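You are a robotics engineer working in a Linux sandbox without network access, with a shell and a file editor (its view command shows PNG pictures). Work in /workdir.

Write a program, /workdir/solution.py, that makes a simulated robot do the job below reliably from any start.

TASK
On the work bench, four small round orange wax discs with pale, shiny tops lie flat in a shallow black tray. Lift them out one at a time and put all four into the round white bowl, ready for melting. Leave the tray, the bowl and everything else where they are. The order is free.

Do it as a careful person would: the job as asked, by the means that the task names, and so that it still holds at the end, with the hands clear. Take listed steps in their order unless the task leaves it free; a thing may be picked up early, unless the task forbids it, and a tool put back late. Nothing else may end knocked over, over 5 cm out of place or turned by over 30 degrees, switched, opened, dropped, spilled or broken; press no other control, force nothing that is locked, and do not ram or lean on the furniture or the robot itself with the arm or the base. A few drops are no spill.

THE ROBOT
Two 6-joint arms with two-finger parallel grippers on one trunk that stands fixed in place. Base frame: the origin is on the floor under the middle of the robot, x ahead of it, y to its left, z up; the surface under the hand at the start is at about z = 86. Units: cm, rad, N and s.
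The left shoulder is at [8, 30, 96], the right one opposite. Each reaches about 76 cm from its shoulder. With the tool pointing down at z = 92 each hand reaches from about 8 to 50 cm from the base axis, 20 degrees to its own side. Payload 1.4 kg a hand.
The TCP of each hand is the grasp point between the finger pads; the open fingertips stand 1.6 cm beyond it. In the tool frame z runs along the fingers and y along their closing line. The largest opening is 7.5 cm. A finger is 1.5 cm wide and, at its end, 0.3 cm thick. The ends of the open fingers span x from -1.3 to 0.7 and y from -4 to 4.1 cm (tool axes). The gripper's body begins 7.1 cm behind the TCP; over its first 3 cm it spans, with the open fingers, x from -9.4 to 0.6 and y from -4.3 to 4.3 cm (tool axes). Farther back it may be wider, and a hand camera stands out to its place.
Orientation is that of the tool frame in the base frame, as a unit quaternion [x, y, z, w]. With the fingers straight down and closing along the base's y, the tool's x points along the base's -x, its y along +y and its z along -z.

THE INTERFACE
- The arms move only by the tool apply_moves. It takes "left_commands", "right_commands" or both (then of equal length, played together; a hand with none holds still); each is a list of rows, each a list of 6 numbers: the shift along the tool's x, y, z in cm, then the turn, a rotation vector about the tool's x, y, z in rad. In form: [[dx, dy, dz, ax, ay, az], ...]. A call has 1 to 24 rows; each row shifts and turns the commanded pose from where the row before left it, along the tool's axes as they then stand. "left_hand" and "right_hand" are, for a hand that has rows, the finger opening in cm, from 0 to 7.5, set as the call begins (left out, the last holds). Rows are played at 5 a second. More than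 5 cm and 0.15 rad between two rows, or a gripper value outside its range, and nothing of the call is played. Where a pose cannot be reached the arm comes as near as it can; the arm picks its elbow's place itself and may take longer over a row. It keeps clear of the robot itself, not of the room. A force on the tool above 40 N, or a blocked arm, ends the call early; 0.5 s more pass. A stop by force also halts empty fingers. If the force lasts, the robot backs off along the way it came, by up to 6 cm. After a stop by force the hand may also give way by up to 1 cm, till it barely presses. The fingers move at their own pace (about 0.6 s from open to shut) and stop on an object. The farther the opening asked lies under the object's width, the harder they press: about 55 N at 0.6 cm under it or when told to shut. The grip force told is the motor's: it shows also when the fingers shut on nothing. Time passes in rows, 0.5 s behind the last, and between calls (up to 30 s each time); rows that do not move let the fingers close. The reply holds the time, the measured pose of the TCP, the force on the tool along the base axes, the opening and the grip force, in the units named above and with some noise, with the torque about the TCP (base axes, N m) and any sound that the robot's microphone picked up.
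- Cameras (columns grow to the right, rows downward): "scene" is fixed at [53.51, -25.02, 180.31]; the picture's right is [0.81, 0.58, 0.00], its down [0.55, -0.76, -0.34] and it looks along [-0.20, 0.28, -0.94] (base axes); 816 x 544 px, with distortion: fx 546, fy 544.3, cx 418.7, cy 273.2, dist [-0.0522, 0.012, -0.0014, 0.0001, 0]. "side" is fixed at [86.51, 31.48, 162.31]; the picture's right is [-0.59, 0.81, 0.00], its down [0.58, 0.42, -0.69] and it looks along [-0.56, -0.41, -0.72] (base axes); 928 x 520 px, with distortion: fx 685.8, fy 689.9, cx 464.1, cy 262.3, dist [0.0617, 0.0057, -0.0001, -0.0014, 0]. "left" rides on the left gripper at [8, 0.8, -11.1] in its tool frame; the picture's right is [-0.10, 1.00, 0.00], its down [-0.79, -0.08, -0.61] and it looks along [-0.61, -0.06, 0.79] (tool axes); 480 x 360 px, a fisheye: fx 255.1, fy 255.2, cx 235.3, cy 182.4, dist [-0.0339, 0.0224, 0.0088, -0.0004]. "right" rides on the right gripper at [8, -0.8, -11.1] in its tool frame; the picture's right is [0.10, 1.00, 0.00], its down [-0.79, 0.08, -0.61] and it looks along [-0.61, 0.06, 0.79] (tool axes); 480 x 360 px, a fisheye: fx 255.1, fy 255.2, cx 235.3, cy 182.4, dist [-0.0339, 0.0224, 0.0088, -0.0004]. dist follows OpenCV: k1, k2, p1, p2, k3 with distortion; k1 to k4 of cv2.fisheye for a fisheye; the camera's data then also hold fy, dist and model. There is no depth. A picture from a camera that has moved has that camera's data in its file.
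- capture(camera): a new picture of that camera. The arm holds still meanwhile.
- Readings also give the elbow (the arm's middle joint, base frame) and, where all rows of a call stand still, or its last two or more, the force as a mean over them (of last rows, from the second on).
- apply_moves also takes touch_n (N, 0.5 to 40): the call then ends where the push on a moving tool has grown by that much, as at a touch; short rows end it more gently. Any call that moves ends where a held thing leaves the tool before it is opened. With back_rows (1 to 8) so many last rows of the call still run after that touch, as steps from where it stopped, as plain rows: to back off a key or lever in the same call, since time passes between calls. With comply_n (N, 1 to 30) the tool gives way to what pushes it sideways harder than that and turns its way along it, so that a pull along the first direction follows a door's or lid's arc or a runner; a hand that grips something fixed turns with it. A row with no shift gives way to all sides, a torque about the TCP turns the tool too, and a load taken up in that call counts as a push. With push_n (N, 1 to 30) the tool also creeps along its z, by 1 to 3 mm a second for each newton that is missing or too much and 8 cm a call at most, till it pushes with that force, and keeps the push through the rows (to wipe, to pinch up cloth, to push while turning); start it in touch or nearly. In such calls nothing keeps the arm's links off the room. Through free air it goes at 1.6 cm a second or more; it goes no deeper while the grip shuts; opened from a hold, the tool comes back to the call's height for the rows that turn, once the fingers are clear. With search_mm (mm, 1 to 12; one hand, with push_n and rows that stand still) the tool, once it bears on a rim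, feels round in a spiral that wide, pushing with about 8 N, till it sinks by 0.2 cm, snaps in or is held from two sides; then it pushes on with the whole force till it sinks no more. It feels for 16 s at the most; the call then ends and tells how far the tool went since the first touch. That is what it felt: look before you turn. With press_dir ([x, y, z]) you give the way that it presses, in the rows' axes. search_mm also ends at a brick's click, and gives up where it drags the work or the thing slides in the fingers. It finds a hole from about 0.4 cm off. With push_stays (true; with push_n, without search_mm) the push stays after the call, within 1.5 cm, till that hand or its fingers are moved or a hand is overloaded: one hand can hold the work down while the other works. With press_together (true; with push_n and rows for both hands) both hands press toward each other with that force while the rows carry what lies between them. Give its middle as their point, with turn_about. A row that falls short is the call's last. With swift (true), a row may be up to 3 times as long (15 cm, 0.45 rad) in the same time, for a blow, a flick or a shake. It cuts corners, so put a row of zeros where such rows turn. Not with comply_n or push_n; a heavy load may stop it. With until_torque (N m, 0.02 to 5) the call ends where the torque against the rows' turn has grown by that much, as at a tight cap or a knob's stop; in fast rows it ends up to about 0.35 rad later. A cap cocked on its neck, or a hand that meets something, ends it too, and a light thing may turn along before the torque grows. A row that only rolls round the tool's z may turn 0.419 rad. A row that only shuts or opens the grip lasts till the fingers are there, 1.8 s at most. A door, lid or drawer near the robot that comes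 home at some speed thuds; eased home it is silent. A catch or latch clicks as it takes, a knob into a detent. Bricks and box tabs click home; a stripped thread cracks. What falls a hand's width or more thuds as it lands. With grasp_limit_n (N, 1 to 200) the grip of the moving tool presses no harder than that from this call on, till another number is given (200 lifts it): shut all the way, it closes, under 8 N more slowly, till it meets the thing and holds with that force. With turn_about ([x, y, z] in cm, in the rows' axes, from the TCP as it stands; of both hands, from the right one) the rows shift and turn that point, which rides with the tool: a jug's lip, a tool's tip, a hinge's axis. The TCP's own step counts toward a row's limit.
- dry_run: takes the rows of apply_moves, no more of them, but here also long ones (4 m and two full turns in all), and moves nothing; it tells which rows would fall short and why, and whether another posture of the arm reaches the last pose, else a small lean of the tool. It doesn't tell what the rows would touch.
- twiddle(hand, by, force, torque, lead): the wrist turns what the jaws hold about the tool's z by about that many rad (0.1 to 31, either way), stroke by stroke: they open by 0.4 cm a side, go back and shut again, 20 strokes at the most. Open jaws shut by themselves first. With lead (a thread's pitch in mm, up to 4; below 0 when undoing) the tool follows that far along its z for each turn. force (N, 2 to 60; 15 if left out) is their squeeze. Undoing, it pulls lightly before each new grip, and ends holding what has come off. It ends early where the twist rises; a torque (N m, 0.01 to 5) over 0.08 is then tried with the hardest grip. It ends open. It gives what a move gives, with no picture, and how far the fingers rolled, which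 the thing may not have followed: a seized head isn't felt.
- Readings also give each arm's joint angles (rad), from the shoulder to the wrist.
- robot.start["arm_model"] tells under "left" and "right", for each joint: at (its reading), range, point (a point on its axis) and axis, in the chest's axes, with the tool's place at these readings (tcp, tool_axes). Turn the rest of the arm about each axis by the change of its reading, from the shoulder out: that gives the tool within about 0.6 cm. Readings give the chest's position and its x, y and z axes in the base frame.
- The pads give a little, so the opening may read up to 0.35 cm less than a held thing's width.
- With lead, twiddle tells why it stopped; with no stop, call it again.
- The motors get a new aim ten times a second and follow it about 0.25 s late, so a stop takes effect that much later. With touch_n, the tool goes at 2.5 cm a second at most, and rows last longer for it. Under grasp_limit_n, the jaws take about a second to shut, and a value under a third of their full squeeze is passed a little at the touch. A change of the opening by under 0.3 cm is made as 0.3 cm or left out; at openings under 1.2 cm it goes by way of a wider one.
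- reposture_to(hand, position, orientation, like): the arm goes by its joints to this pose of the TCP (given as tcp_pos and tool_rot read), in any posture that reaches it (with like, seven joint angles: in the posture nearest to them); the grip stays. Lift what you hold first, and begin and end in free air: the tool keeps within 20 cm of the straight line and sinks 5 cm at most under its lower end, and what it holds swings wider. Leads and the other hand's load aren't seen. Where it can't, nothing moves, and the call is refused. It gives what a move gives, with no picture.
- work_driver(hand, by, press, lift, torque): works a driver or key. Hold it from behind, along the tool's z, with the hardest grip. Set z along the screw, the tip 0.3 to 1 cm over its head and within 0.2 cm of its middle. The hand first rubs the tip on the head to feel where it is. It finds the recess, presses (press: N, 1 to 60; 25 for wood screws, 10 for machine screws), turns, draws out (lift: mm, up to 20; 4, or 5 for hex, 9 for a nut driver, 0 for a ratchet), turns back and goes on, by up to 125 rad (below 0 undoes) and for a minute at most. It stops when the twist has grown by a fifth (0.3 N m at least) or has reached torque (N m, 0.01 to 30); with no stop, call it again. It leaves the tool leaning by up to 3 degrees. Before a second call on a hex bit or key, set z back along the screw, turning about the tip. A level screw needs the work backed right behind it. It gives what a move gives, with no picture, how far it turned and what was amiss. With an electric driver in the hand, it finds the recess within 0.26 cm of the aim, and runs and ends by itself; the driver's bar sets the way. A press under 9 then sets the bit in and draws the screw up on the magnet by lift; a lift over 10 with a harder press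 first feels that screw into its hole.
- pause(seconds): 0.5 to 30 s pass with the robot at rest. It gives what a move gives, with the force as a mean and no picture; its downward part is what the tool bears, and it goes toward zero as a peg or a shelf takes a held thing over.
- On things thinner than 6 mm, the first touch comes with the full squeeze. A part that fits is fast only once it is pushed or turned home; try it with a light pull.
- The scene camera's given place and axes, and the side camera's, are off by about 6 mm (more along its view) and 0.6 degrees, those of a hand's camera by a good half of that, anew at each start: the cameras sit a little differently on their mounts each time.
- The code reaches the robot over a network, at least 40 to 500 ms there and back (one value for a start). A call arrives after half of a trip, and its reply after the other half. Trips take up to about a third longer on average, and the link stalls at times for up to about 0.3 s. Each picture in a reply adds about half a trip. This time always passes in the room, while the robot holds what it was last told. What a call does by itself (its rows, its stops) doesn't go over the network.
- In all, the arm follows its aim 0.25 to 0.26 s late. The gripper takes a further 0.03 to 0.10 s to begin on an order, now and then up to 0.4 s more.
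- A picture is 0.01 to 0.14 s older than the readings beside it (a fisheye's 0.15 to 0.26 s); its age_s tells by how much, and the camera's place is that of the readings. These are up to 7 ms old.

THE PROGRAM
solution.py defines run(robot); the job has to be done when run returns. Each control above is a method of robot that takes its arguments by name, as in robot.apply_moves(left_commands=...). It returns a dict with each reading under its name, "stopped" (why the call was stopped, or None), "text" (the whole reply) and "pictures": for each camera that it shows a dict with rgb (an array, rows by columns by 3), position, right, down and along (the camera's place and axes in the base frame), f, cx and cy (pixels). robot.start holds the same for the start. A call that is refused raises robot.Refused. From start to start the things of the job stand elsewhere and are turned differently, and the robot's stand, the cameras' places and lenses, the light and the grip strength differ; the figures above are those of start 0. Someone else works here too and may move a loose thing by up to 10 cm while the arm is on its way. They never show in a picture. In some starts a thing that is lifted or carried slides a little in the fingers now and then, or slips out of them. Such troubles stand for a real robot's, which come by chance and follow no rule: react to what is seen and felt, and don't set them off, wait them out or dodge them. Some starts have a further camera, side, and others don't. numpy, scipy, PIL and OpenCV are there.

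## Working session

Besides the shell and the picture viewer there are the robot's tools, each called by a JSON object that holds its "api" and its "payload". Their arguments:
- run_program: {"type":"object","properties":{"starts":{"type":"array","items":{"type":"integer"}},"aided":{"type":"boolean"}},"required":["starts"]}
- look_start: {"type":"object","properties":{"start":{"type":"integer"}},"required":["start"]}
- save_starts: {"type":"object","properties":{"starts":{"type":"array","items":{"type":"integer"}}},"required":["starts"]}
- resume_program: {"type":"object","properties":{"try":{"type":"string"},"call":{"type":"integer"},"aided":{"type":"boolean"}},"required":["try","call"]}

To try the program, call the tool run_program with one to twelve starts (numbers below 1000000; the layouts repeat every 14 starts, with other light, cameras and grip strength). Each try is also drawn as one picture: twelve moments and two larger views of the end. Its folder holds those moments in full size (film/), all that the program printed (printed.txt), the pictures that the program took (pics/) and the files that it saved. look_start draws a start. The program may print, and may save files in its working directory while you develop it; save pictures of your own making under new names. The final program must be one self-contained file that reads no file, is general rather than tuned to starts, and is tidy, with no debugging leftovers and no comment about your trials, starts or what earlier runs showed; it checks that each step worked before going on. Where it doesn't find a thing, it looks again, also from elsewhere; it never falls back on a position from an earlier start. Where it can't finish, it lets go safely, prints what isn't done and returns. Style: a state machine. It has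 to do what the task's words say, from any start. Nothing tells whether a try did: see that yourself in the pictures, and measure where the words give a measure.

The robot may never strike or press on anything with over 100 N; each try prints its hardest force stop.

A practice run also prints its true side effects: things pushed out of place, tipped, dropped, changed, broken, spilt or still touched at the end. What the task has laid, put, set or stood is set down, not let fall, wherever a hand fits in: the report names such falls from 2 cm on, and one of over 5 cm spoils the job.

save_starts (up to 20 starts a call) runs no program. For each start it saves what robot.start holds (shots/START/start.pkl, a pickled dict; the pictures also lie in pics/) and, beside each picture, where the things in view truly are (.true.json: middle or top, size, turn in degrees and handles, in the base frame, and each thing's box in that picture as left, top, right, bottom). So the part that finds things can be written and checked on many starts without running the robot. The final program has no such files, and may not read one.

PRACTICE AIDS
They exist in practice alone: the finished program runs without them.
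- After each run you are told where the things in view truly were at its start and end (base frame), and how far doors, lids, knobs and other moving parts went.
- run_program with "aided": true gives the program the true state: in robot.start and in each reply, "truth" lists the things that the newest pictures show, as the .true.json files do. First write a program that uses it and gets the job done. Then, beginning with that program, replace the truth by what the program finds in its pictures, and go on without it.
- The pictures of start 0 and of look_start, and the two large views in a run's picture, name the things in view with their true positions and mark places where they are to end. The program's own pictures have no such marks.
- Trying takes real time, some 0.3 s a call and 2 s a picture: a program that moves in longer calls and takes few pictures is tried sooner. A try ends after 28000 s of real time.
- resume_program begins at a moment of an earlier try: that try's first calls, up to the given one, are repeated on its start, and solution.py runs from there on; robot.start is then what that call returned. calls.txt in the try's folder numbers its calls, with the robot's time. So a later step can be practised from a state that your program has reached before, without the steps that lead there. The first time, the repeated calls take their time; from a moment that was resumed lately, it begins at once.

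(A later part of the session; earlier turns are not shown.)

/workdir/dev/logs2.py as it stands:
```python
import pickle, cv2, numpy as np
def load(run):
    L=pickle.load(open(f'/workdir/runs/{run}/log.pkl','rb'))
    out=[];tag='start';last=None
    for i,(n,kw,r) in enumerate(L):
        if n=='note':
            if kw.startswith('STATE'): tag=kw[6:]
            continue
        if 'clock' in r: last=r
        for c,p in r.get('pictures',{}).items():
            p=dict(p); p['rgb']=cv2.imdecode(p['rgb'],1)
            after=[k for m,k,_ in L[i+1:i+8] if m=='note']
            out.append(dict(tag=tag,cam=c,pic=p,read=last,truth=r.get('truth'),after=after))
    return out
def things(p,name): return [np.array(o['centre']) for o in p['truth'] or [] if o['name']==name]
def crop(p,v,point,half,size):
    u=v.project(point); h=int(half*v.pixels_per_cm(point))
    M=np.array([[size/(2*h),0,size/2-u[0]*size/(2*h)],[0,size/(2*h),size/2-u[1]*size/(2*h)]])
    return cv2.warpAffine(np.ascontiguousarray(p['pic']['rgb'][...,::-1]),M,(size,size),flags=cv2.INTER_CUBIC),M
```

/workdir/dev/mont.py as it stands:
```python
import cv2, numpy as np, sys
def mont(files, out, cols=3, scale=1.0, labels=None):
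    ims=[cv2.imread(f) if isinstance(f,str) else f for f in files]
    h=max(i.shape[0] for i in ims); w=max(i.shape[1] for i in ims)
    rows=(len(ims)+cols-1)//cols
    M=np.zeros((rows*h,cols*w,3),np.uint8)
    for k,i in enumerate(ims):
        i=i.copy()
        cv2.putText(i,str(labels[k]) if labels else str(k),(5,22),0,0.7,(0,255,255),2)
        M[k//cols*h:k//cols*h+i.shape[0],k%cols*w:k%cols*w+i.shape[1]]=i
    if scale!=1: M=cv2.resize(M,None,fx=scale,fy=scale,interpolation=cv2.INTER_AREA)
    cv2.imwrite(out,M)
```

```bash
cd /workdir/dev && cat b_plan.py
```

```text
# ---------------------------------------------------------------- the layout

class Layout:
    """The bowl, the tray and the discs as one picture shows them. The bowl and tray given stand in if it doesn't."""

    def __init__(self, view, bowl=None, tray=None):
        self.view = view
        found = find_bowl(view, grid(WORK_MIDDLE, WORK_HALF, 0.8, BOWL_RIM_Z))
        self.bowl, self.tray = bowl if found is None else found, tray
        self.inside, self.outside = [], []
        if self.bowl is None:
            return
        places = grid(WORK_MIDDLE, WORK_HALF, 0.5, FLOOR_Z)
        at_rim = places + (view.origin - places) * BOWL_DEPTH / (view.origin[2] - FLOOR_Z)  # on their sight lines
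        beside_bowl = np.minimum(gap(places, self.bowl), gap(at_rim, self.bowl)) > BOWL_RADIUS - 1.5
        for place, score in spot_discs(view, places[beside_bowl]):
            quality = fit_disc(view, place)[2]
            dbg('cand', place, score, quality)  #DBG
            if quality > 0.62 and score + quality > 1.1:
                self.outside.append(spot_discs(view, grid(place, 0.5, 0.125, FLOOR_Z), 1)[0][0])
        places = grid(self.bowl, BOWL_FLOOR_RADIUS, 0.2, FLOOR_Z)
        self.inside = [place for place, _ in spot_discs(view, places[gap(places, self.bowl) < BOWL_FLOOR_RADIUS])]
        if self.outside:
            near = tray[0] if tray else np.median(self.outside, axis=0)
            self.tray = find_tray(view, grid(near, 16, 1.0, TRAY_RIM_Z - 0.3)) or tray
            self.outside = [self.settle(disc) for disc in self.outside]

    def settle(self, disc):
        """The disc put on its ground, and out of the tray's wall if it seems to be a little way in."""
        if self.beyond_tray(disc) < 0:
            middle, turn = self.tray
            along, room = (disc - middle) @ turn, np.r_[TRAY_HALF - TRAY_WALL - DISC_RADIUS, np.inf]
            disc = disc + turn @ np.clip(np.clip(along, -room, room) - along, -0.5, 0.5)
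        return at_height(disc, self.ground(disc))

    def beyond_tray(self, points):
        """How far the points lie outside the tray's rim; negative inside it."""
        if self.tray is None:
            return np.full(points.shape[:-1], np.inf)
        middle, turn = self.tray
        return np.max(abs(((points - middle) @ turn)[..., :2]) - TRAY_HALF, axis=-1)

    def ground(self, points):
        return np.where(self.beyond_tray(points) < 0, FLOOR_Z, BENCH_Z)

    def room(self, points, without=None):
        """How far the points are from the tray's wall, the bowl and the discs."""
        wall = abs(self.beyond_tray(points) + TRAY_WALL / 2) - TRAY_WALL / 2
        discs = [gap(points, disc) - DISC_RADIUS for disc in self.outside if disc is not without]
        return np.min([wall, gap(points, self.bowl) - BOWL_RADIUS] + discs, axis=0)

    def is_propped(self, disc):
        """Whether the disc is so close to the wall or to another disc that it must be leaning on it."""
        return self.room(disc, disc) < 1.45 < gap(disc, self.bowl) - BOWL_RADIUS

    def relief(self, points, margin, without=None):
        """The height of what lies under the points or within the margin of them."""
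        beyond = self.beyond_tray(points)
        top = np.where((beyond > -TRAY_WALL - margin) & (beyond < margin), TRAY_RIM_Z, self.ground(points))
        r = gap(points, self.bowl)
        bowl = np.interp(r + margin, [BOWL_FLOOR_RADIUS, BOWL_RADIUS - 0.1], [FLOOR_Z, BOWL_RIM_Z])
        top = np.where(r < BOWL_RADIUS + 3 * margin, bowl, top)
        for disc in self.inside + self.outside:
            if disc is not without:
                height = np.interp(gap(points, disc) - margin, *DISC_PROFILE[::-1].T, right=-np.inf)
                top = np.maximum(top, disc[2] + height)
        return top

    def overlap(self, points, margin, without=None):
        """How much higher the points would have to be to clear everything by the margin."""
        return max(np.max(self.relief(points, margin, without) - points[..., 2]), 0.0)

    def is_hidden(self, place, camera):
        """Whether the bowl is between the camera and a disc at this place."""
        lines = sight_lines(place, camera)
        radius = np.interp(lines[..., 2], [BENCH_Z, BOWL_RIM_Z + 0.3], [BOWL_FLOOR_RADIUS, BOWL_RADIUS + 0.7], right=0)
        return np.any(gap(lines, self.bowl) < radius)

    def inland(self, points):
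        """How far the points lie within the outline round the tray and the bowl's foot, where the bench surely is."""
        middle, turn = self.tray
        feet = np.vstack([middle + (CORNERS * TRAY_HALF) @ turn[:, :2].T, self.bowl + ring(BOWL_FLOOR_RADIUS, 0, 12)])
        sides = ConvexHull(feet[:, :2]).equations
        return -np.max(points[..., :2] @ sides[:, :2].T + sides[:, 2], axis=-1)

    def is_bare(self, place, radius=7.0):
        """Whether there is no other thing round this place than the tray, the bowl and the discs."""
        points = place + np.vstack([ring(share * radius, 0, 24) for share in (0.2, 0.45, 0.7, 1.0)])
        wooden = abs(sample(self.view.orange, self.view.project(points)) - self.view.wood) < 0.25
        known = [self.beyond_tray(points) < 1.5, gap(points, self.bowl) < BOWL_RADIUS + 3]
        known += [gap(points, disc) < 3 for disc in self.outside]
        return np.all(wooden | np.any(known, axis=0) | (self.inland(points) < -1))


# ---------------------------------------------------------------- planning

# A way to take on a disc, with the hand turned by `swing` and leaning by at least `lean`.
# The hand comes down `aside` of the disc, then grips it or moves by `shove`.
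# `relay` is the plan for setting it down for the other arm. Costs count as degrees of lean.
Plan = namedtuple("Plan", "cost arm place swing lean aside shove relay",
                  defaults=(0, LEAST_LEAN, np.zeros(3), None, None))


def cheapest(plans):
    return min(plans, key=lambda plan: plan.cost)


def grip_tip(disc, rot):
    """Where the tip goes so that the pads meet the disc's foot at its widest."""
    return disc - max(0.7 - 0.012 * lean_of(rot), 0.2) * ahead_of(rot)


def hindrance(layout, tips, rot, place, disc, slack=0.0):
    """The cost of what is in the way of the hand at these tips, or of its camera's sight of the place."""
    hand, camera = tips[:, None] + HAND @ rot.T, tips[0] + UP + rot @ (CAMERA - TIP)
    at_bowl = (gap(hand, layout.bowl) < BOWL_RADIUS + 0.5) & (hand[..., 2] < BOWL_RIM_Z + 0.3)
    if at_bowl.any() or layout.is_hidden(place, camera):
        return np.inf
    weights = {0.05: 25, 0.25: 8, 0.5: 3}  # by margin
    cost = sum(weight * layout.overlap(hand, margin + slack, disc) for margin, weight in weights.items())
    return cost + 4 * layout.overlap(sight_lines(place, camera), 0.1, disc)


def stances(arm, layout, place):
    """The turns that the hand can take at a place, each as a plan with only its own cost."""
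    near_bowl = gap(place, layout.bowl) < BOWL_RADIUS + 8
    swings = [0] + [sign * swing for swing in range(15, 76 if near_bowl else 61, 15) for sign in (1, -1)]
    for swing, lean in product(swings, (LEAST_LEAN, 22, 32, 40) if near_bowl else (LEAST_LEAN,)):
        rot = arm.attitude(place + 4 * UP, swing, lean)
        if lean == LEAST_LEAN or lean_of(rot) < lean + 0.5:
            yield Plan(lean_of(rot) + 0.1 * abs(swing), arm, place, swing, lean), rot


def plan_grip(arm, layout, disc, place=None, slack=0.0):
    """The best way for the arm to straddle the disc where it lies, or at another place."""
    best = Plan(np.inf, arm, disc if place is None else place)
    for plan, rot in stances(arm, layout, best.place):
        if plan.cost < best.cost:
            cost = hindrance(layout, grip_tip(plan.place, rot)[None], rot, plan.place, disc, slack)
            best = cheapest([best, plan._replace(cost=plan.cost + cost)])
            if plan.swing == 0 and cost < 0.5:
                break
    return best


def plan_shove(arm, layout, disc):
    """The best way for the arm to move the disc into the open with a finger behind it or, at the bowl, on top."""
    best = Plan(np.inf, arm, disc)
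    steps = np.linspace(0, SHOVE_LENGTH, 10)[:, None]
    height = TRAY_RIM_Z + 0.4 - disc[2] if layout.is_propped(disc) else 0.5
    holds = [(2.2, height, 0), (1.95, height, 3), (1.7, height, 8)]  # from the disc's middle, height, risk
    if gap(disc, layout.bowl) < BOWL_RADIUS + 5:
        holds += [(0.0, DRAG_HEIGHT, 5), (-0.7, DRAG_HEIGHT, 10)]
    for (plan, rot), side, slant in product(stances(arm, layout, disc), (-1, 1), np.radians([0, 15, -15, 30, -30])):
        way = -side * np.cos(slant) * rot[:, 1] + np.sin(slant) * ahead_of(rot)
        room = layout.room(disc + steps * way, disc)
        blocked = room.min() < min(room[0], DISC_RADIUS) - 0.05 or room[-1] < min(room[0] + 0.7, 4.0)
        end = disc + SHOVE_LENGTH * way
        if blocked or plan.cost > best.cost or layout.inland(end) < min(layout.inland(disc), DISC_RADIUS):
            continue
        outlook = 5 * max(4.0 - room[-1], 0) + 15 * (not layout.is_bare(end, 4.0))
        for distance, height, risk in holds:
            finger = height * UP - distance * way + 0.4 * (distance <= 0) * ahead_of(rot)
            aside = finger - side * OPENING / 2 * rot[:, 1]
            cost = hindrance(layout, grip_tip(disc + aside, rot) + steps * way, rot, disc, disc) + outlook + risk
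            best = cheapest([best, plan._replace(cost=plan.cost + cost, aside=aside, shove=SHOVE_LENGTH * way)])
    return best


def plan_relay(helper, placer, layout, disc, weighed):
    """Where the helper best sets the disc down for the placer: in the tray if that is easy, else on the bare bench."""
    middle = (disc + layout.bowl) / 2
    places = grid(middle, [14, 18], 0.5, BENCH_Z)
    places[:, 2] = layout.ground(places)
    places = places[(layout.room(places, disc) > 4.0) & (gap(places, layout.bowl) > BOWL_RADIUS + 6)]
    places = places[layout.inland(places) > DISC_RADIUS]
    reach = np.maximum(gap(places, placer.pivot), gap(places, helper.pivot))
    places = places[np.argsort(np.maximum(reach, 47) + 0.02 * gap(places, middle))]
    in_tray = iter(places[places[:, 2] > BENCH_Z])
    on_bench = filter(layout.is_bare, places[places[:, 2] == BENCH_Z])
    best = Plan(np.inf, helper, disc)
    for candidates in (in_tray, on_bench):
        for place in islice(candidates, 40):
            laying, taking = (weighed(plan_grip(arm, layout, disc, place, 0.4)) for arm in (helper, placer))
            best = cheapest([best, laying._replace(cost=max(laying.cost, taking.cost))])
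        if best.cost <= EASY_LEAN + 2:
            break
    return best


def plan_in_bowl(layout, load, rot):
    """The tip's place, from the bowl's middle, at which the held disc gets lowest, out of the way of the next."""
    body = np.vstack([HAND, load]) @ rot.T
    spots = grid(layout.bowl, 2.6, 0.2, 0.0)
    tips = at_height(-load.mean(axis=0) @ rot.T, 0) + spots
    heights = np.max(layout.relief(tips[:, None] + body, 0.3) - body[:, 2], axis=1)
    apart = np.min([np.full(len(spots), 4.0)] + [gap(spots, disc) for disc in layout.inside], axis=0)
    ahead = (spots - layout.bowl) @ ahead_of(rot)
    k = np.argmin(heights - 0.2 * apart - 0.1 * gap(spots, layout.bowl) - 0.02 * ahead)
    return at_height(tips[k], heights[k]) - layout.bowl


# ---------------------------------------------------------------- the arms

class Setback(Exception):
    """A step didn't work out."""


class Arm:
    """One arm. Poses are those of its fingertips (TIP), with the hand's turn as its camera has shown it to be."""

    def __init__(self, robot, side):
        self.robot, self.side = robot, side
        joints = np.array(robot.start["arm_model"][side]["point"]) + robot.start["chest position"]
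        self.pivot, self.shoulder = joints[:2]
        self.twist = np.eye(3)  # from the turn that the motors read to the true one
        self.camera_shift = None
        self.offsets = [np.zeros(3)]  # from places in the layout to where this arm has found them
        self.note(robot.start)
        self.aim = self.tcp, self.read_rot

    def note(self, reply):
        self.tcp = np.array(reply[f"{self.side}_tcp_pos"])
        self.read_rot = Rotation.from_quat(reply[f"{self.side}_tool_rot"]).as_matrix()
        self.opening = reply[f"{self.side}_gripper_width"]

    @property
    def rot(self):
        return self.read_rot @ self.twist

    @property
    def tip(self):
        return self.tcp + self.rot @ TIP

    @property
    def swing(self):
        """Degrees by which the hand is turned from facing straight away from the shoulder."""
        out, ahead = self.tip - self.pivot, ahead_of(self.rot)
        return np.degrees(np.arctan2(np.cross(out, ahead)[2], out @ ahead))

    @property
    def holding(self):
        return 2 * DISC_PROFILE[-1, 0] < self.opening < OPENING - 0.4

    def check_hold(self):
        if not self.holding:
            raise Setback("the disc has slipped out")

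    def attitude(self, tip, swing=0, least=LEAST_LEAN):
        """The most upright turn of the hand with which the arm reaches this point."""
        out = tip - self.pivot
        leans = np.radians(np.arange(min(least, 60), 61))
        angles = np.stack([np.full(len(leans), np.arctan2(out[1], out[0]) + np.radians(swing)), -leans], axis=1)
        rots = Rotation.from_euler("ZY", angles).as_matrix() @ np.diag([-1.0, 1.0, -1.0])
        read = rots @ self.twist.T
        wrist = tip - rots @ TIP + read @ WRIST
        radial = unit((wrist - self.pivot) * [1, 1, 0])
        pitch = np.arctan2(read[:, 2, 2], np.sum(read[:, :, 2] * radial, axis=1))
        far = gap(wrist, self.pivot) - gap(self.shoulder, self.pivot) - WRIST_LINK * np.cos(pitch)
        high = wrist[:, 2] - self.shoulder[2] - WRIST_LINK * np.sin(pitch)
        span = np.hypot(far, high)
        sag = np.arccos(np.clip((span**2 + FOREARM**2 - UPPER_ARM**2) / (2 * span * FOREARM), -1, 1))
        reached = (span < UPPER_ARM + FOREARM - 0.7) & (np.arctan2(high, far) - sag - pitch < WRIST_BEND)
        return rots[reached.argmax() if reached.any() else -1]

    def pose_over(self, place, height, swing=0, least=LEAST_LEAN):
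        """The pose over a place from which a glide ends there as upright as the reach allows."""
        lean = lean_of(self.attitude(place + 4 * UP, swing, least)) + LEAN_UP * height
        return place + height * UP, self.attitude(place + height * UP, swing, lean)

    def leaning_to(self, tip):
        """The turn at a point nearby that keeps the shoulder from reversing, and so its friction steady."""
        lean = lean_of(self.rot) + (tip - self.tip) @ (LEAN_AHEAD * ahead_of(self.rot) + LEAN_UP * UP)
        return self.attitude(tip, self.swing, max(lean, 0))

    def play(self, aims, pace=1.0, rest=1, opening=None, **options):
        """Lead the commanded pose through these poses of the TCP, at so many cm a row."""
        tcp, rot = self.aim
        rows, path = [], []
        for goal, goal_rot in aims:
            turn = Rotation.from_matrix(rot.T @ goal_rot).as_rotvec()
            count = int(max(1, np.ceil(np.linalg.norm(goal - tcp) / pace), np.ceil(np.linalg.norm(turn) / 0.08)))
            shift = (goal - tcp) / count
            for _ in range(count):
                rows.append(np.r_[rot.T @ shift, turn / count].tolist())
                tcp, rot = tcp + shift, rot @ Rotation.from_rotvec(turn / count).as_matrix()
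                path.append((tcp, rot))
        rows += [[0.0] * 6] * rest
        path += [(tcp, rot)] * rest
        if opening is not None:
            options[f"{self.side}_hand"] = opening
        for k in range(0, len(rows), 24):
            reply = self.robot.apply_moves(**{f"{self.side}_commands": rows[k:k + 24]}, **options)
            self.note(reply)
            self.aim = path[k:k + 24][-1]
            short = "out of reach" in reply["text"]
            dbg('mv', self.side[0], reply['clock'], 'tip', self.tip, 'lag', self.tcp - self.aim[0], 'tilt', lean_of(self.rot), 'w', self.opening, reply[f'{self.side}_grasp_force'], 'F', np.array(reply[f'{self.side}_wrist_force']), 'SHORT' if short else '', reply['stopped'] or '')  #DBG
            if reply["stopped"] or short or np.linalg.norm(self.tcp - self.aim[0]) > 4:
                self.aim = self.tcp, self.read_rot  # the robot goes on from where it has got to
                if reply["stopped"]:
                    raise Setback(reply["stopped"])
                return

    def go(self, *poses, **options):
        """Pass through these poses (tip, turn), to within the joints' friction."""
        self.play([(tip - rot @ TIP, rot @ self.twist.T) for tip, rot in poses], **options)

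    def glide(self, tip, pace=0.7):
        """A short move by just what is missing to this point, which cancels the friction's lag."""
        (tcp, aim_rot), rot = self.aim, self.leaning_to(tip)
        aim = tcp + tip - rot @ TIP - self.tcp, aim_rot @ self.read_rot.T @ rot @ self.twist.T
        self.play([aim], pace=pace, rest=2)

    def lower(self, tip):
        """Glide down to this point in short steps, or till something bears the hand. Gives the height that is left."""
        push = 0.0
        while self.tip[2] > tip[2] + 0.15:
            goal = at_height(tip, max(self.tip[2] - 0.7, tip[2]))
            self.glide(goal)
            push = max(push + self.tip[2] - goal[2], 0.0)
            lag = self.tcp[2] - self.aim[0][2]
            if push > 0.5 and lag > FRICTION_LAG or push > 2 * FRICTION_LAG:
                left = self.tip[2] - tip[2]
                dbg('stop', 'arrived' if left < 0.45 else 'BLOCKED', left, push, lag)  #DBG
                self.play([(self.aim[0] + min(push - 0.1, 0.7) * UP, self.aim[1])])
                return left
        return self.tip[2] - tip[2]

    def lift(self, z, **options):
        if self.tip[2] < z - 1:
            tip = at_height(self.tip, z)
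            self.go((tip, self.leaning_to(tip)), rest=0, **options)

    def park(self):
        """Straight up, then out of the fixed cameras' sight."""
        home = at_height(self.pivot + [24, 10 * np.sign(self.pivot[1]), 0], TRAVEL_Z + 2)
        self.lift(TRAVEL_Z, pace=1.2)
        if gap(self.tip, home) > 2:
            self.go((home, self.attitude(home, least=15)), pace=3.5)

    def view(self, picture=None):
        view = View(picture or self.robot.capture(camera=self.side)["pictures"][self.side])
        if self.camera_shift is None:
            shift, quality = locate_fingers(view, self.tcp, self.read_rot, self.opening)
            dbg('fingers', self.side, shift, quality)  #DBG
            if quality > 0.75:
                self.camera_shift = shift
        turn = self.rot @ self.read_rot.T
        view.origin = self.tcp + turn @ (view.origin - self.tcp)
        view.axes = view.axes @ turn.T
        if self.camera_shift is not None:
            view.origin += self.rot @ self.camera_shift
        return view

    def level(self, axis, point):
        """Take this axis, as just seen, to be upright; gives where a point seen with it then lies."""
        turn = Rotation.from_rotvec(np.cross(axis, UP)).as_matrix()
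        self.twist = self.read_rot.T @ turn @ self.rot
        return self.tcp + turn @ (point - self.tcp)
```

```bash
cd /workdir/dev && cat c_job.py
```

```text
# ---------------------------------------------------------------- the job

class Job:
    """A state machine: each state is a method that returns the next one."""

    def __init__(self, robot):
        self.robot = robot
        self.arms = [Arm(robot, side) for side in ("left", "right")]
        self.cameras = [name for name in ("scene", "side") if name in robot.start["pictures"]]
        self.attempts = self.in_bowl = 0
        self.failed = []  # plans that came to nothing
        self.layout = self.plan = None
        self.relayed = None  # where a disc has just been set down for the other arm
        self.arm = self.arms[0]  # the one at work
        self.bowl = None  # where that arm finds the bowl
        self.load = None  # points of the held disc's foot, from the tip, in tool axes
        self.grip_lean = 0.0

    def run(self):
        state, mishaps = self.prepare, 0
        while state:
            dbg('STATE', state.__name__)  #DBG
            try:
                state = state()
            except (Setback, self.robot.Refused, ValueError) as setback:  # ValueError: a fit broke down
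                print(f"Setback in {state.__name__}: {setback}")
                mishaps += 1
                if self.plan and self.load is None:
                    self.failed.append(self.plan)
                if mishaps > 2 * MOST_ATTEMPTS:
                    state = self.report
                elif self.load is not None and self.arm.holding and state != self.put_back:
                    state = self.put_back
                else:
                    state = self.withdraw

    # States

    def prepare(self):
        """See where the fingers are in the hand cameras."""
        for arm in self.arms:
            arm.view(self.robot.start["pictures"][arm.side])
        return self.withdraw

    def survey(self):
        """Count the discs; look from further places till one is found outside the bowl or all are inside."""
        bowl, tray = None, self.layout and self.layout.tray
        for view in chain(self.views(), self.views()):
            layout = Layout(view, bowl, tray)
            dbg('survey', view.origin, layout.bowl, 'out', np.array(layout.outside), 'in', np.array(layout.inside))  #DBG
            bowl = layout.bowl
            self.in_bowl = min(max(self.in_bowl, len(layout.inside)), max(DISC_COUNT - len(layout.outside), 0))
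            if layout.outside and layout.tray:
                self.layout = layout
                return self.choose if self.attempts < MOST_ATTEMPTS else self.report
            if layout.inside and self.in_bowl == DISC_COUNT:
                break
        return self.report

    def choose(self):
        """Settle which disc comes next: the nearest to the arm at the bowl, unless it has given trouble."""
        placer, helper = sorted(self.arms, key=lambda arm: gap(arm.pivot, self.layout.bowl))
        discs = sorted(self.layout.outside, key=lambda disc: gap(disc, placer.pivot) + 4 * len(self.failed_at(disc)))
        for disc in discs:
            plan = self.plan_for(disc, placer, helper)
            dbg('choose', plan.arm.side, disc, plan.cost, plan.swing, 'room', self.layout.room(disc, disc), 'lean', plan.lean, '' if plan.shove is None else 'shove', '' if plan.shove is None else plan.shove, plan.relay.place if plan.relay else '')  #DBG
            if np.isfinite(plan.cost):
                self.plan, self.arm, self.relayed = plan, plan.arm, None
                self.attempts += 1
                return self.approach
        print("No hand fits in at the discs that are left.")
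        return self.report

    def approach(self):
        """Bring the fingers down round the disc, looking at it on the way."""
        arm, plan = self.arm, self.plan
        disc, aside = plan.place + np.median(arm.offsets, axis=0), at_height(plan.aside, 0)
        arm.go(arm.pose_over(disc + aside, TRAVEL_Z - plan.place[2], plan.swing, plan.lean), pace=3.5, opening=OPENING)
        heights = [4.6, max(2.4, plan.aside[2] + 1.6)]
        if gap(plan.place, self.layout.bowl) < BOWL_RADIUS + 9:
            heights.insert(0, 8.0)
        within = 4.5 if self.failed_at(plan.place) else 3.5
        for height in heights:
            arm.glide(grip_tip(disc + aside, arm.rot) + height * UP)
            disc, within = self.sight_disc(disc, within), 1.5
            if disc is None:
                raise Setback("the disc is not where it was")
        if plan.shove is None:
            if arm.lower(grip_tip(disc, arm.rot) + 0.8 * UP) > 0.5:
                raise Setback("the fingers don't get in beside the disc")
            between = self.sight_disc(disc, 1.2)
            disc = disc if between is None else between
        arm.offsets.append(disc - plan.place)
        return self.grip if plan.shove is None else self.shove

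    def shove(self):
        arm, plan = self.arm, self.plan
        tip = grip_tip(plan.place + arm.offsets[-1] + plan.aside, arm.rot)
        arm.glide(tip + 1.6 * UP)
        left = arm.lower(tip)
        dbg('down', arm.tip - tip)  #DBG
        if left > 0.6:
            raise Setback("the finger doesn't get in beside the disc")
        for share in (0.33, 0.67, 1.0):
            arm.glide(tip + share * plan.shove)
        self.failed.append(plan)  # counts only if the disc is still there
        return self.withdraw

    def grip(self):
        """The disc tapers, so the fingers shut with their tips pressed on the ground."""
        arm, disc = self.arm, self.plan.place + self.arm.offsets[-1]
        if arm.lower(grip_tip(disc, arm.rot)) > 0.8:
            raise Setback("the fingers don't get down beside the disc")
        dbg('stop', 'arrived', arm.tip[2] - disc[2], 0, arm.tcp[2] - arm.aim[0][2])  #DBG
        arm.glide(grip_tip(disc, arm.rot) - GRIP_PRESS * UP)
        dbg('down', arm.tip - grip_tip(disc, arm.rot))  #DBG
        arm.play([], rest=12, opening=0.0, grasp_limit_n=GRIP_FORCE)
        dbg('GRIP', arm.side, 'tilt', lean_of(arm.rot), 'rel', (disc - arm.tip) @ np.array([ahead_of(arm.rot), arm.rot[:, 1], UP]).T, 'roll', np.degrees(arm.rot[2, 1]), 'w', arm.opening)  #DBG
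        if not SURE_WIDTH[0] < arm.opening < SURE_WIDTH[1]:
            raise Setback("no sure grip")
        foot = np.vstack([ring(DISC_RADIUS, 0, 16), ring(1.0, 0, 8)])
        self.load = (at_height(disc - arm.tip, 0) + foot) @ arm.rot
        self.load[:, 1] -= self.load[:, 1].mean()
        self.grip_lean = lean_of(arm.rot)
        return self.relay if self.plan.relay else self.carry

    def relay(self):
        """Set the disc down for the other arm; on the bench, only once the hand has felt that it is borne."""
        arm, plan = self.arm, self.plan.relay
        if not self.set_down(plan) or plan.place[2] == BENCH_Z and arm.lower(arm.tip - 2 * UP) < 1.0:
            self.failed.append(plan)
            raise Setback("there is no level ground where the disc was to go")
        self.relayed = plan.place
        return self.withdraw

    def put_back(self):
        self.set_down(self.plan)
        return self.withdraw

    def carry(self):
        """Stay low as far as the bowl, then rise over its rim."""
        arm = self.arm
        bowl = self.bowl_from_afar()
        self.bowl = self.layout.bowl + arm.offsets[-1] if bowl is None else bowl
        low = arm.tip[2] + LOW_CARRY
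        arm.lift(low, pace=0.8)
        above, rot = self.pose_over_bowl()
        away, far = unit((arm.tip - above) * [1, 1, 0]), gap(arm.tip, above)
        way = at_height(above + min(far, 15) * away, low), above + min(far, 13) * away
        arm.go(*[(tip, arm.attitude(tip, least=lean_of(rot))) for tip in way], (above, rot), pace=2.0, rest=0)
        return self.line_up

    def line_up(self):
        """Once the bowl is seen under the hand, sink into it and look again, till two looks agree."""
        arm, lined_up = self.arm, False
        for _ in range(6):
            arm.check_hold()
            seen = find_bowl(arm.view(), grid(self.bowl, 12, 0.8, self.bowl[2]))
            moved = np.inf if seen is None else gap(seen, self.bowl)
            if moved > 2.5:
                arm.lift(self.bowl[2] + OVER_RIM)
            bowl = self.bowl_from_afar() if seen is None else seen
            if bowl is None:
                break
            self.bowl = bowl
            if lined_up and moved < 0.8:
                return self.lay_in_bowl
            lined_up = moved < 2.5
            if lined_up:
                arm.glide(at_height(self.tip_in_bowl(), bowl[2] - UNDER_RIM), pace=1.4)
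            else:
                arm.go(self.pose_over_bowl(), pace=2.0)
        raise Setback("the bowl is not where it was")

    def lay_in_bowl(self):
        arm, tip = self.arm, self.tip_in_bowl()
        dbg('spot', tip - self.bowl + BOWL_DEPTH * UP, lean_of(arm.leaning_to(tip)), 'from', arm.tip - tip)  #DBG
        arm.glide(at_height(tip, min(tip[2] + 1.8, arm.tip[2])))
        arm.lower(tip + 0.1 * UP)
        dbg('down', arm.tip - tip)  #DBG
        arm.check_hold()
        if arm.tip[2] > self.bowl[2] - 1.5:
            raise Setback("the hand doesn't get down into the bowl")
        self.in_bowl += 1
        return self.withdraw

    def withdraw(self):
        """Let go, and clear the fixed cameras' sight."""
        self.plan = self.load = None
        if self.arm.opening < OPENING - 0.3:
            self.arm.play([], rest=4, opening=OPENING)
        for arm in self.arms:
            arm.park()
        return self.survey

    def report(self):
        if self.in_bowl == DISC_COUNT:
            print("Done: all discs are in the bowl.")
        else:
            print(f"Not done: {DISC_COUNT - self.in_bowl} of the {DISC_COUNT} discs are not known to be in the bowl.")
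        print('attempts', self.attempts)  #DBG

    # Steps that the states use

    def fixed_view(self, camera):
        return View(self.robot.capture(camera=camera)["pictures"][camera])

    def views(self):
        """Pictures of the bench: by the fixed cameras, then by each hand held over it."""
        yield from map(self.fixed_view, self.cameras)
        for arm in self.arms:
            views = []
            for y in (0.7, 0.1):
                tip = np.array([WORK_MIDDLE[0] - 10, y * arm.pivot[1], TRAVEL_Z + 6])
                arm.go((tip, arm.attitude(tip)), pace=3.5, rest=2)
                views.append(arm.view())
            arm.park()
            yield from views

    def plan_for(self, disc, placer, helper):
        """Whether the disc goes to the bowl, to a place where the placer can take it, or first into the open."""
        layout = self.layout
        plan = self.weighed(plan_grip(placer, layout, disc))
        if self.relayed is not None and gap(disc, self.relayed) < 2 and plan.cost < EASY_LEAN + 10:
            return plan
        if plan.cost > EASY_LEAN:
            fetch = self.weighed(plan_grip(helper, layout, disc))
            relay = plan_relay(helper, placer, layout, disc, self.weighed)
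            dbg('costs', plan.cost, fetch.cost, relay.cost)  #DBG
            if max(fetch.cost, relay.cost) < plan.cost - 3:
                plan = fetch._replace(relay=relay)
        cramped = layout.room(disc, disc) < 3.6 or gap(disc, layout.bowl) < BOWL_RADIUS + 5
        if plan.cost > EASY_LEAN and cramped or len(self.failed_at(disc)) > 1:
            plan = cheapest([plan] + [self.weighed(plan_shove(arm, layout, disc)) for arm in self.arms])
        return plan

    def failed_at(self, disc):
        return [plan for plan in self.failed if gap(plan.place, disc) < 2]

    def weighed(self, plan):
        """The plan, dearer for each time that the like of it has failed."""
        alike = [other for other in self.failed_at(plan.place)
                 if other.arm is plan.arm and (other.shove is None) == (plan.shove is None)]
        return plan._replace(cost=plan.cost + 5 * len(alike))

    def sight_disc(self, expected, within):
        found = find_disc(self.arm.view(), expected, within)
        if found is None:
            return None
        disc, axis, quality = found
        return self.arm.level(axis, disc) if quality > 0.82 and axis[2] > np.cos(np.radians(9)) else disc

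    def bowl_from_afar(self):
        for camera in self.cameras:
            bowl = find_bowl(self.fixed_view(camera), grid(self.layout.bowl, 12, 0.8, BOWL_RIM_Z))
            if bowl is not None:
                return bowl + self.arm.offsets[-1]
        return None

    def pose_over_bowl(self):
        return self.arm.pose_over(self.bowl - BOWL_DEPTH * UP, BOWL_DEPTH + OVER_RIM, least=BOWL_LEAN)

    def tip_in_bowl(self):
        tip = self.bowl - BOWL_DEPTH * UP
        for _ in range(2):
            tip = self.bowl + plan_in_bowl(self.layout, self.load, self.arm.leaning_to(tip))
        return tip

    def set_down(self, plan):
        """Lower the held disc onto the plan's place; tells whether it got down there."""
        arm, place = self.arm, plan.place + self.arm.offsets[-1]
        least = max(plan.lean, self.grip_lean - 8)
        load = self.load @ arm.attitude(place + 4 * UP, plan.swing, least).T
        tip = place - at_height(load.mean(axis=0), load[:, 2].min())
        near_bowl = min(gap(arm.tip, self.layout.bowl), gap(tip, self.layout.bowl)) < BOWL_RADIUS + 7
        height = TRAVEL_Z - tip[2] if near_bowl else LOW_CARRY
        arm.lift(tip[2] + height, pace=0.8)
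        arm.go(arm.pose_over(tip, height, plan.swing, least), pace=2.0)
        arm.glide(tip + 1.5 * UP)
        left = arm.lower(tip + 0.1 * UP)
        dbg('down', arm.tip - tip)  #DBG
        arm.check_hold()
        return left < 1.0


def run(robot):
    Job(robot).run()
```

```bash
cd /workdir && ls; ls dev; ls -d tries/* 2>/dev/null | tail -5; cat dev/build.sh; cat dev/ed.py; cat dev/z_dev.py; cat dev/t_sum2.py
```

```text
dev
pics
runs
shots
solution.py
start0
a_vision.py
aided.py
b_plan.py
build.sh
c_job.py
cal1.py
cal2.py
cal3.py
cal4.py
cal5.py
ed.py
kin.py
logs.py
logs2.py
logwrap.py
m0.png
m1.png
m2.png
mont.py
o.png
o2.png
old
p_fit.py
p_vision.py
sol.py
t_bowl.py
t_bowlq.py
t_det.py
t_dz.py
t_fit2.py
t_flip.py
t_grasp.py
t_grips.py
t_hand.py
t_hue.py
t_in.py
t_joint.py
t_lay.py
t_off.py
t_ov.py
t_ov2.py
t_pics.py
t_plan.py
t_plan2.py
t_plan3.py
t_scene.py
t_scene2.py
t_shape.py
t_stop.py
t_sum.py
t_sum2.py
t_tray.py
t_tray2.py
t_wall.py
t_wood.py
x_blind.py
x_drop.py
x_lag.py
x_walls.py
z_dev.py
#!/bin/bash
cd /workdir/dev
if [ "$1" = final ]; then cat a_vision.py b_plan.py c_job.py | grep -v '#DBG' > ../solution.py
else cat a_vision.py b_plan.py c_job.py z_dev.py > ../solution.py; fi
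cat a_vision.py b_plan.py c_job.py z_dev.py > sol.py
python3 -c "import ast;ast.parse(open('/workdir/solution.py').read())"
def sub(f, a, b):
    s = open(f).read(); assert s.count(a) == 1, (f, a[:60], s.count(a)); open(f, 'w').write(s.replace(a, b))
def swap(f, start, end, b):
    s = open(f).read(); assert s.count(start) == 1, (f, start, s.count(start)); i = s.index(start); j = s.index(end, i + 1); open(f, 'w').write(s[:i] + b + s[j:])


_lines = []
def dbg(*a):
    f = lambda x: np.array2string(x, precision=2, suppress_small=True, max_line_width=999).replace('\n', '') if isinstance(x, np.ndarray) else ('%.2f' % x if isinstance(x, (float, np.floating)) else str(x))
    _lines.append(' '.join(map(f, a)))
    _log.append(('note', _lines[-1], {}))
_log = []
_run = run
def run(robot):
    import pickle, traceback
    def slim(r):
        r = dict(r); t = r.pop('text', '')
        for l in t.split('\n'):
            if 'sound' in l.lower() or 'heard' in l.lower() or 'thud' in l.lower(): dbg('SOUND', l)
        if 'truth' in r:
            r['truth'] = [o for o in r['truth'] if o['name'] in ('wax disc', 'washing bowl', 'makeup tray')]
            if r.get('pictures'):
                dbg('   truth', *[o['name'][:4] + str(o['centre']).replace(' ', '') + ('t%d' % o['tilt'] if o['tilt'] else '') + ('y%d' % o['yaw'] if o['name'][0] == 'm' else '') for o in sorted(r['truth'], key=lambda o: o['name'])])
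        r['pictures'] = {c: {**p, 'rgb': cv2.imencode('.png', p['rgb'])[1]} for c, p in r.get('pictures', {}).items()}
        return r
    def strip(r):
        return {k: v for k, v in r.items() if k != 'truth'}
    class P:
        start = strip(robot.start)
        Refused = robot.Refused
        def __getattr__(s, n):
            def f(**kw):
                r = getattr(robot, n)(**kw)
                _log.append((n, kw, slim(r)))
                return strip(r)
            return f
    _log.append(('start', {}, slim(robot.start)))
    try:
        _run(P())
    except Exception:
        print(traceback.format_exc())
    finally:
        pickle.dump(_log, open('log.pkl', 'wb'))
        open('trace.txt', 'w').write('\n'.join(_lines) + '\n')
import sys,re
import numpy as np
for r in sys.argv[1:]:
    L=[l.rstrip() for l in open(f'../runs/{r}/trace.txt')]
    print('==',r); line=''; tr=None
    for i,l in enumerate(L):
        if 'truth' in l: tr=l
        if l.startswith('choose'):
            print(line); t=l.split(None,2)
            p=np.array(re.search(r'\[([^\]]*)\]',l).group(1).split(),float)
            rest=re.sub(r'\s+',' ',l[l.index(']')+1:]); rest=re.sub(r'\[[^\]]* 86\.4\d* ?\]','>T',rest); rest=re.sub(r'\[[^\]]* 86\. *\]','>B',rest)
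            d=''
            if tr:
                D=[(np.array(x.split(','),float),tl) for x,tl in re.findall(r'wax \[([^\]]*)\](t-?\d+)?',tr)]
                if D:
                    q,tl=min(D,key=lambda d:np.linalg.norm((d[0]-p)[:2])); d='%s%s'%(str(q.tolist()).replace(' ',''),tl)
                    m=re.search(r'wash\[([^\]]*)\]',tr)
                    if m: d+=' b%.1f'%np.linalg.norm((np.array(m.group(1).split(','),float)-q)[:2])
            line='%d %s %s%s'%(i,t[1][0],d,re.sub(r'(\d\.\d)\d',r'\1',rest))
        if l.startswith('GRIP'): t=l.split(); line+=' | l%.0f w%s'%(float(t[3]),t[-1])
        if l.startswith('down'): line+=' dz%.1f'%float(l.strip(']').split()[-1])
        if l.startswith('disc') and float(l.split()[-1])<0.85: line+=' q'+l.split()[-1][1:]
        if l.startswith('mv') and 'held thing' in l: line+=' LOST'
        if l.startswith('stop BLOCKED'): line+=' BLK'
        if 'SHORT' in l: line+=' SHORT'
        if l.startswith('SOUND'): line+=' '+l[6:16]
        if l=='STATE lay_in_bowl': line+=' BOWL'
    print(line)
```

```bash
cd /workdir/dev && python3 t_sum2.py 027_start58 | head -20; grep -n "choose" ../runs/027_start58/trace.txt | head -10; cat t_pics.py; cat t_bowlq.py; cat t_bowl.py
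```

```text
== 027_start58

24 r [55.0,-12.7,87.2] b31.6 18.0 0 room 4.1 lean 8 >B dz0.1 | l15 w3.71 dz0.1 BLK
80 l [50.8,0.1,86.8] b18.8 22.0 0 room 4.7 lean 8 q.73 q.05
115 r [50.8,0.1,86.8] b8.5 84.2 45 room 1.3 lean 40 >T q.58 q.42 dz0.0 LOST
172 r [61.1,-12.9,87.2] b23.1 30.0 0 room 5.0 lean 8 >T dz0.1 | l28 w3.69 dz-0.0
227 l [54.2,-9.6,87.2] b18.2 39.0 0 room 4.0 lean 8 q.75 dz0.0 | l39 w3.68 BOWL dz0.1
292 r [55.2,-22.9,87.2] b31.5 10.0 0 room 4.1 lean 8 >T dz-0.0 | l11 w3.67 dz0.1
343 l [54.2,-9.2,87.2] b17.8 34.0 0 room 3.9 lean 8 q.84 dz0.0 | l38 w3.67 BOWL dz-0.1
407 r [61.3,-23.2,87.2] b33.0 23.0 0 room 5.1 lean 8 >T dz0.1 | l23 w3.67 dz0.2
460 l [54.6,-9.4,87.2] b18.0 35.0 0 room 4.0 lean 8 q.83 dz0.1 | l39 w3.69 BOWL dz-0.0
541 r [51.7,2.0,86.8] b6.5 90.2 0 room 5.5 lean 8 >T q.66 q.72 BLK
595 r [51.7,2.0,86.8] b6.5 95.2 0 room 5.5 lean 8 >T q.70 q.76
646 r [51.7,2.0,86.8] b6.5 61.1 0 room 5.4 lean 8 shove [-0.8 3.5 0. ] q.69 q.77
697 r [51.7,2.0,86.8] b6.5 76.1 0 room 5.6 lean 8 shove [-1.0 -3.4 -0. ] q.66 q.46
748 r [51.7,2.0,86.8] b6.5 71.1 0 room 5.4 lean 8 shove [-0.1 -3.6 -0. ] q.69 q.78
801 r [51.7,2.0,86.8] b6.5 75.7 0 room 5.5 lean 8 shove [-1.0 -3.4 0. ] q.64 q.63
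853 r [51.7,2.0,86.8] b6.5 71.9 0 room 5.2 lean 8 shove [-0.1 -3.6 0. ] q.69 q.47
903 r [51.7,2.0,86.8] b6.5 76.9 0 room 5.3 lean 8 shove [-0.1 -3.6 -0. ] q.69 q.37
954 r [51.7,2.0,86.8] b6.5 89.7 0 room 5.4 lean 8 >T q.71 q.49
23:STATE choose
25:choose right [ 54.62 -12.88  86.4 ] 18.00 0 room 4.13 lean 8   [50.4   0.13 86.  ]
80:STATE choose
81:choose left [50.5   0.12 86.  ] 22.00 0 room 4.76 lean 8   
114:STATE choose
116:choose right [50.38  0.   86.  ] 84.25 45 room 1.34 lean 40   [53.77 -9.67 86.4 ]
171:STATE choose
173:choose right [ 60.75 -13.12  86.4 ] 30.00 0 room 5.09 lean 8   [53.82 -9.64 86.4 ]
227:STATE choose
228:choose left [53.75 -9.75 86.4 ] 39.00 0 room 4.03 lean 8   
import sys,cv2,numpy as np
from logs2 import load
from mont import mont
from sol import View
def pics(run):
    import pickle
    L=pickle.load(open(f'/workdir/runs/{run}/log.pkl','rb')); out=[]; line=0
    for n,kw,r in L:
        if n=='note': line+=1; continue
        for c,p in r.get('pictures',{}).items():
            p=dict(p); p['rgb']=cv2.imdecode(p['rgb'],1); out.append((line,c,p,r))
    return out
if __name__=='__main__':
    ims=[];lab=[]
    for a in sys.argv[1:]:
        run,ls=a.split(':'); P=pics(run)
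        for l in ls.split(','):
            line,c,p,r=min(P,key=lambda x:abs(x[0]-int(l)))
            im=np.ascontiguousarray(p['rgb'][...,::-1])
            if c in('scene','side'):
                u=View(p).project(np.array([52.,3,86])).astype(int)
                M=np.array([[2,0,240-2*u[0]],[0,2,180-2*u[1]]],float); im=cv2.warpAffine(im,M,(480,360))
            ims.append(im); lab.append('%s %d %s'%(run[-2:],line,c))
    mont(ims,'/workdir/dev/o.png',3,0.85,lab)
import sys,numpy as np,cv2,sol
from sol import *
from t_pics import pics
from mont import mont
ims=[];lab=[]
for a in sys.argv[1:]:
    run,l=a.split(':'); line,c,p,r=min(pics(run),key=lambda x:abs(x[0]-int(l)))
    v=View(p); sol._lines.clear(); b=find_bowl(v,grid(WORK_MIDDLE,WORK_HALF,0.8,BOWL_RIM_Z)); print(a,c,sol._lines)
    b=np.array(sol._lines[-1].split('[')[1].split(']')[0].split(),float)
    uv=v.project(b+ring(BOWL_RADIUS-.04,0,72)); n=outward_normals(uv,np.roll(uv,1,0)-np.roll(uv,-1,0))
    f,d=find_edges(v,v.white,v.white,uv,n,1.5); m=np.sum((f-uv)*n,1); print(' miss',np.percentile(m,[5,50,95]).round(2),'drop',np.percentile(d,[5,25,50,95]).round(2))
    u=v.project(b); M=np.array([[2.5,0,150-2.5*u[0]],[0,2.5,150-2.5*u[1]]]); im=cv2.warpAffine(np.ascontiguousarray(p['rgb'][...,::-1]),M,(300,300))
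    for g,dd,mm in zip(f,d,m): cv2.circle(im,tuple((M@np.r_[g,1]).round().astype(int)),1,(255,0,0) if dd<0.2 else (0,255,0) if abs(mm)<1.2 else (0,0,255),-1)
    ims.append(im); lab.append(a[4:])
mont(ims,'o.png',4,1,lab)
import sys,re
for r in sys.argv[1:]:
    L=[l.rstrip() for l in open(f'../runs/{r}/trace.txt')]; on=False
    for i,l in enumerate(L):
        if l=='STATE line_up': on=True; print('--',i,L[i-1][:62])
        elif l=='STATE withdraw': on=False
        elif on and not l.startswith('STATE'):
            if 'truth' in l:
                z=[float(x.split(',')[2]) for x in re.findall(r'wax \[([^\]]*)\]',l)]
                print('  truth top z',max(z) if z else None,re.findall(r'wash\[[^\]]*\]',l))
            else: print(' ',l[:80])
```

```bash
cd /workdir/dev && sed -n 66,125p ../runs/027_start58/trace.txt | cut -c1-260; python3 t_pics.py 027_start58:75,85,92,97,108,165
```

```text
mv r 57.50 tip [ 30.15 -40.03  97.63] lag [ 0.16 -0.02  0.03] tilt 15.02 w 4.60 0.00 F [ 2.4 -1.5  0.9]  
STATE survey
   truth make[58.1,-17.9,87.0]y90 wash[52.5,18.8,89.1] wax [55.1,-22.9,87.2] wax [50.8,0.1,86.8] wax [61.1,-22.9,87.2] wax [61.1,-12.9,87.2]
bowl [52.18 19.15 92.16] 0.62
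cand [ 54.5 -23.   86.4] 1.25 1.00
cand [ 60.5 -23.   86.4] 1.21 1.00
cand [ 60.5 -13.   86.4] 1.21 1.00
cand [50.5  0.  86.4] 0.78 0.80
cand [ 73.  -17.5  86.4] 0.33 0.35
cand [ 73.  -10.5  86.4] 0.28 0.40
cand [ 72.  -14.5  86.4] 0.25 0.17
scale 100.27
tray [ 57.67 -18.16  86.4 ] 89.75 0.99
survey [ 43.87 -13.93 184.68] [52.18 19.15 92.16] out [[ 54.62 -23.12  86.4 ] [ 60.62 -23.12  86.4 ] [ 60.75 -13.12  86.4 ] [ 50.5    0.12  86.  ]] in []
STATE choose
choose left [50.5   0.12 86.  ] 22.00 0 room 4.76 lean 8   
STATE approach
mv l 62.50 tip [50.62  0.19 95.65] lag [0.1  0.06 0.05] tilt 29.19 w 4.60 0.00 F [-5.7  3.7 -3.8]  
mv l 65.50 tip [50.56  0.05 92.47] lag [ 0.39 -0.18  1.91] tilt 27.03 w 4.60 0.60 F [0.7 1.  3.2]  
   truth make[58.1,-17.9,87.0]y90 wash[52.0,10.3,89.4]t5 wax [55.1,-22.9,87.2] wax [50.8,0.1,86.8] wax [61.1,-22.9,87.2] wax [61.1,-12.9,87.2]
spots [0.48]
fit 0 [51.78 -1.87 86.86] [-3.43  1.85] 0.73
fit 0.03 [51.76 -1.81 86.44] [-8.81  2.89] 0.61
fit 0.12 [53.01 -2.68 84.95] [-30.19   1.67] 0.73
disc [51.78 -1.87 86.86] d [ 1.28 -2.    0.86] axis [-3.43  1.85] q 0.73
mv l 71.00 tip [51.29 -1.3  88.56] lag [0.27 0.17 1.22] tilt 27.14 w 4.60 0.20 F [-0.9  0.8  2.8]  
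   truth make[58.1,-17.9,87.0]y90 wash[52.0,6.9,91.3]t47 wax [55.1,-22.9,87.2] wax [50.8,0.1,86.8] wax [61.1,-22.9,87.2] wax [61.1,-12.9,87.2]
spots []
fit 0 [50.13 -0.86 89.01] [-0.27 -0.39] 0.05
fit 0.03 [51.44 -1.67 88.56] [0.42 0.34] 0.06
fit 0.12 [49.96 -0.97 88.28] [-0.14 31.77] 0.08
disc [50.13 -0.86 89.01] d [-1.65  1.02  2.14] axis [-0.27 -0.39] q 0.05
STATE withdraw
mv l 74.60 tip [51.37 -1.14 94.89] lag [ 0.1   0.14 -0.7 ] tilt 31.12 w 4.60 0.10 F [10.1 -5.8  2.6]  
mv l 78.50 tip [29.97 40.09 97.37] lag [-0.02  0.09 -0.23] tilt 15.08 w 4.60 0.00 F [2.6 0.4 0.2]  
STATE survey
   truth make[58.1,-17.9,87.0]y90 wash[52.3,8.5,89.1] wax [55.1,-22.9,87.2] wax [50.8,0.1,86.8] wax [61.1,-22.9,87.2] wax [61.1,-12.9,87.2]
bowl [52.16  8.66 92.16] 0.57
cand [ 54.5 -23.   86.4] 1.24 1.00
cand [ 60.5 -23.   86.4] 1.21 0.98
cand [ 60.5 -13.   86.4] 1.20 1.00
cand [50.5  0.  86.4] 0.72 0.93
cand [ 73.  -17.5  86.4] 0.33 0.38
cand [ 73.  -10.5  86.4] 0.28 0.39
cand [ 72.  -14.   86.4] 0.25 0.19
scale 100.30
tray [ 57.67 -18.17  86.4 ] 89.71 0.99
survey [ 43.87 -13.93 184.68] [52.16  8.66 92.16] out [[ 54.62 -23.12  86.4 ] [ 60.62 -23.25  86.4 ] [ 60.75 -13.12  86.4 ] [ 50.38   0.    86.  ]] in []
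STATE choose
costs inf 84.25 39.00
choose right [50.38  0.   86.  ] 84.25 45 room 1.34 lean 40   [53.77 -9.67 86.4 ]
STATE approach
mv r 85.90 tip [50.76 -0.06 95.87] lag [ 0.14 -0.31  0.2 ] tilt 47.14 w 4.60 0.10 F [-5.9 -1.5 -1.6]  
mv r 87.80 tip [50.54  0.32 94.6 ] lag [ 0.12 -0.04  0.73] tilt 46.46 w 4.60 0.10 F [ 0.2 -0.8  1.6]  
   truth make[58.1,-17.9,87.0]y90 wash[52.3,8.5,89.1] wax [55.1,-22.9,87.2] wax [50.8,0.1,86.8] wax [61.1,-22.9,87.2] wax [61.1,-12.9,87.2]
spots [0.63]
fit 0 [51.19  0.1  86.32] [-1.02  3.66] 0.98
disc [51.19  0.1  86.32] d [ 0.58 -0.14  0.25] axis [-1.02  3.66] q 0.98
mv r 91.00 tip [50.88  0.5  91.09] lag [ 0.04 -0.07  0.86] tilt 47.50 w 4.60 0.00 F [ 0.2 -1.3  0.9]  
   truth make[58.1,-17.9,87.0]y90 wash[52.3,8.5,89.1] wax [55.1,-22.9,87.2] wax [50.8,0.1,86.8] wax [61.1,-22.9,87.2] wax [61.1,-12.9,87.2]
```

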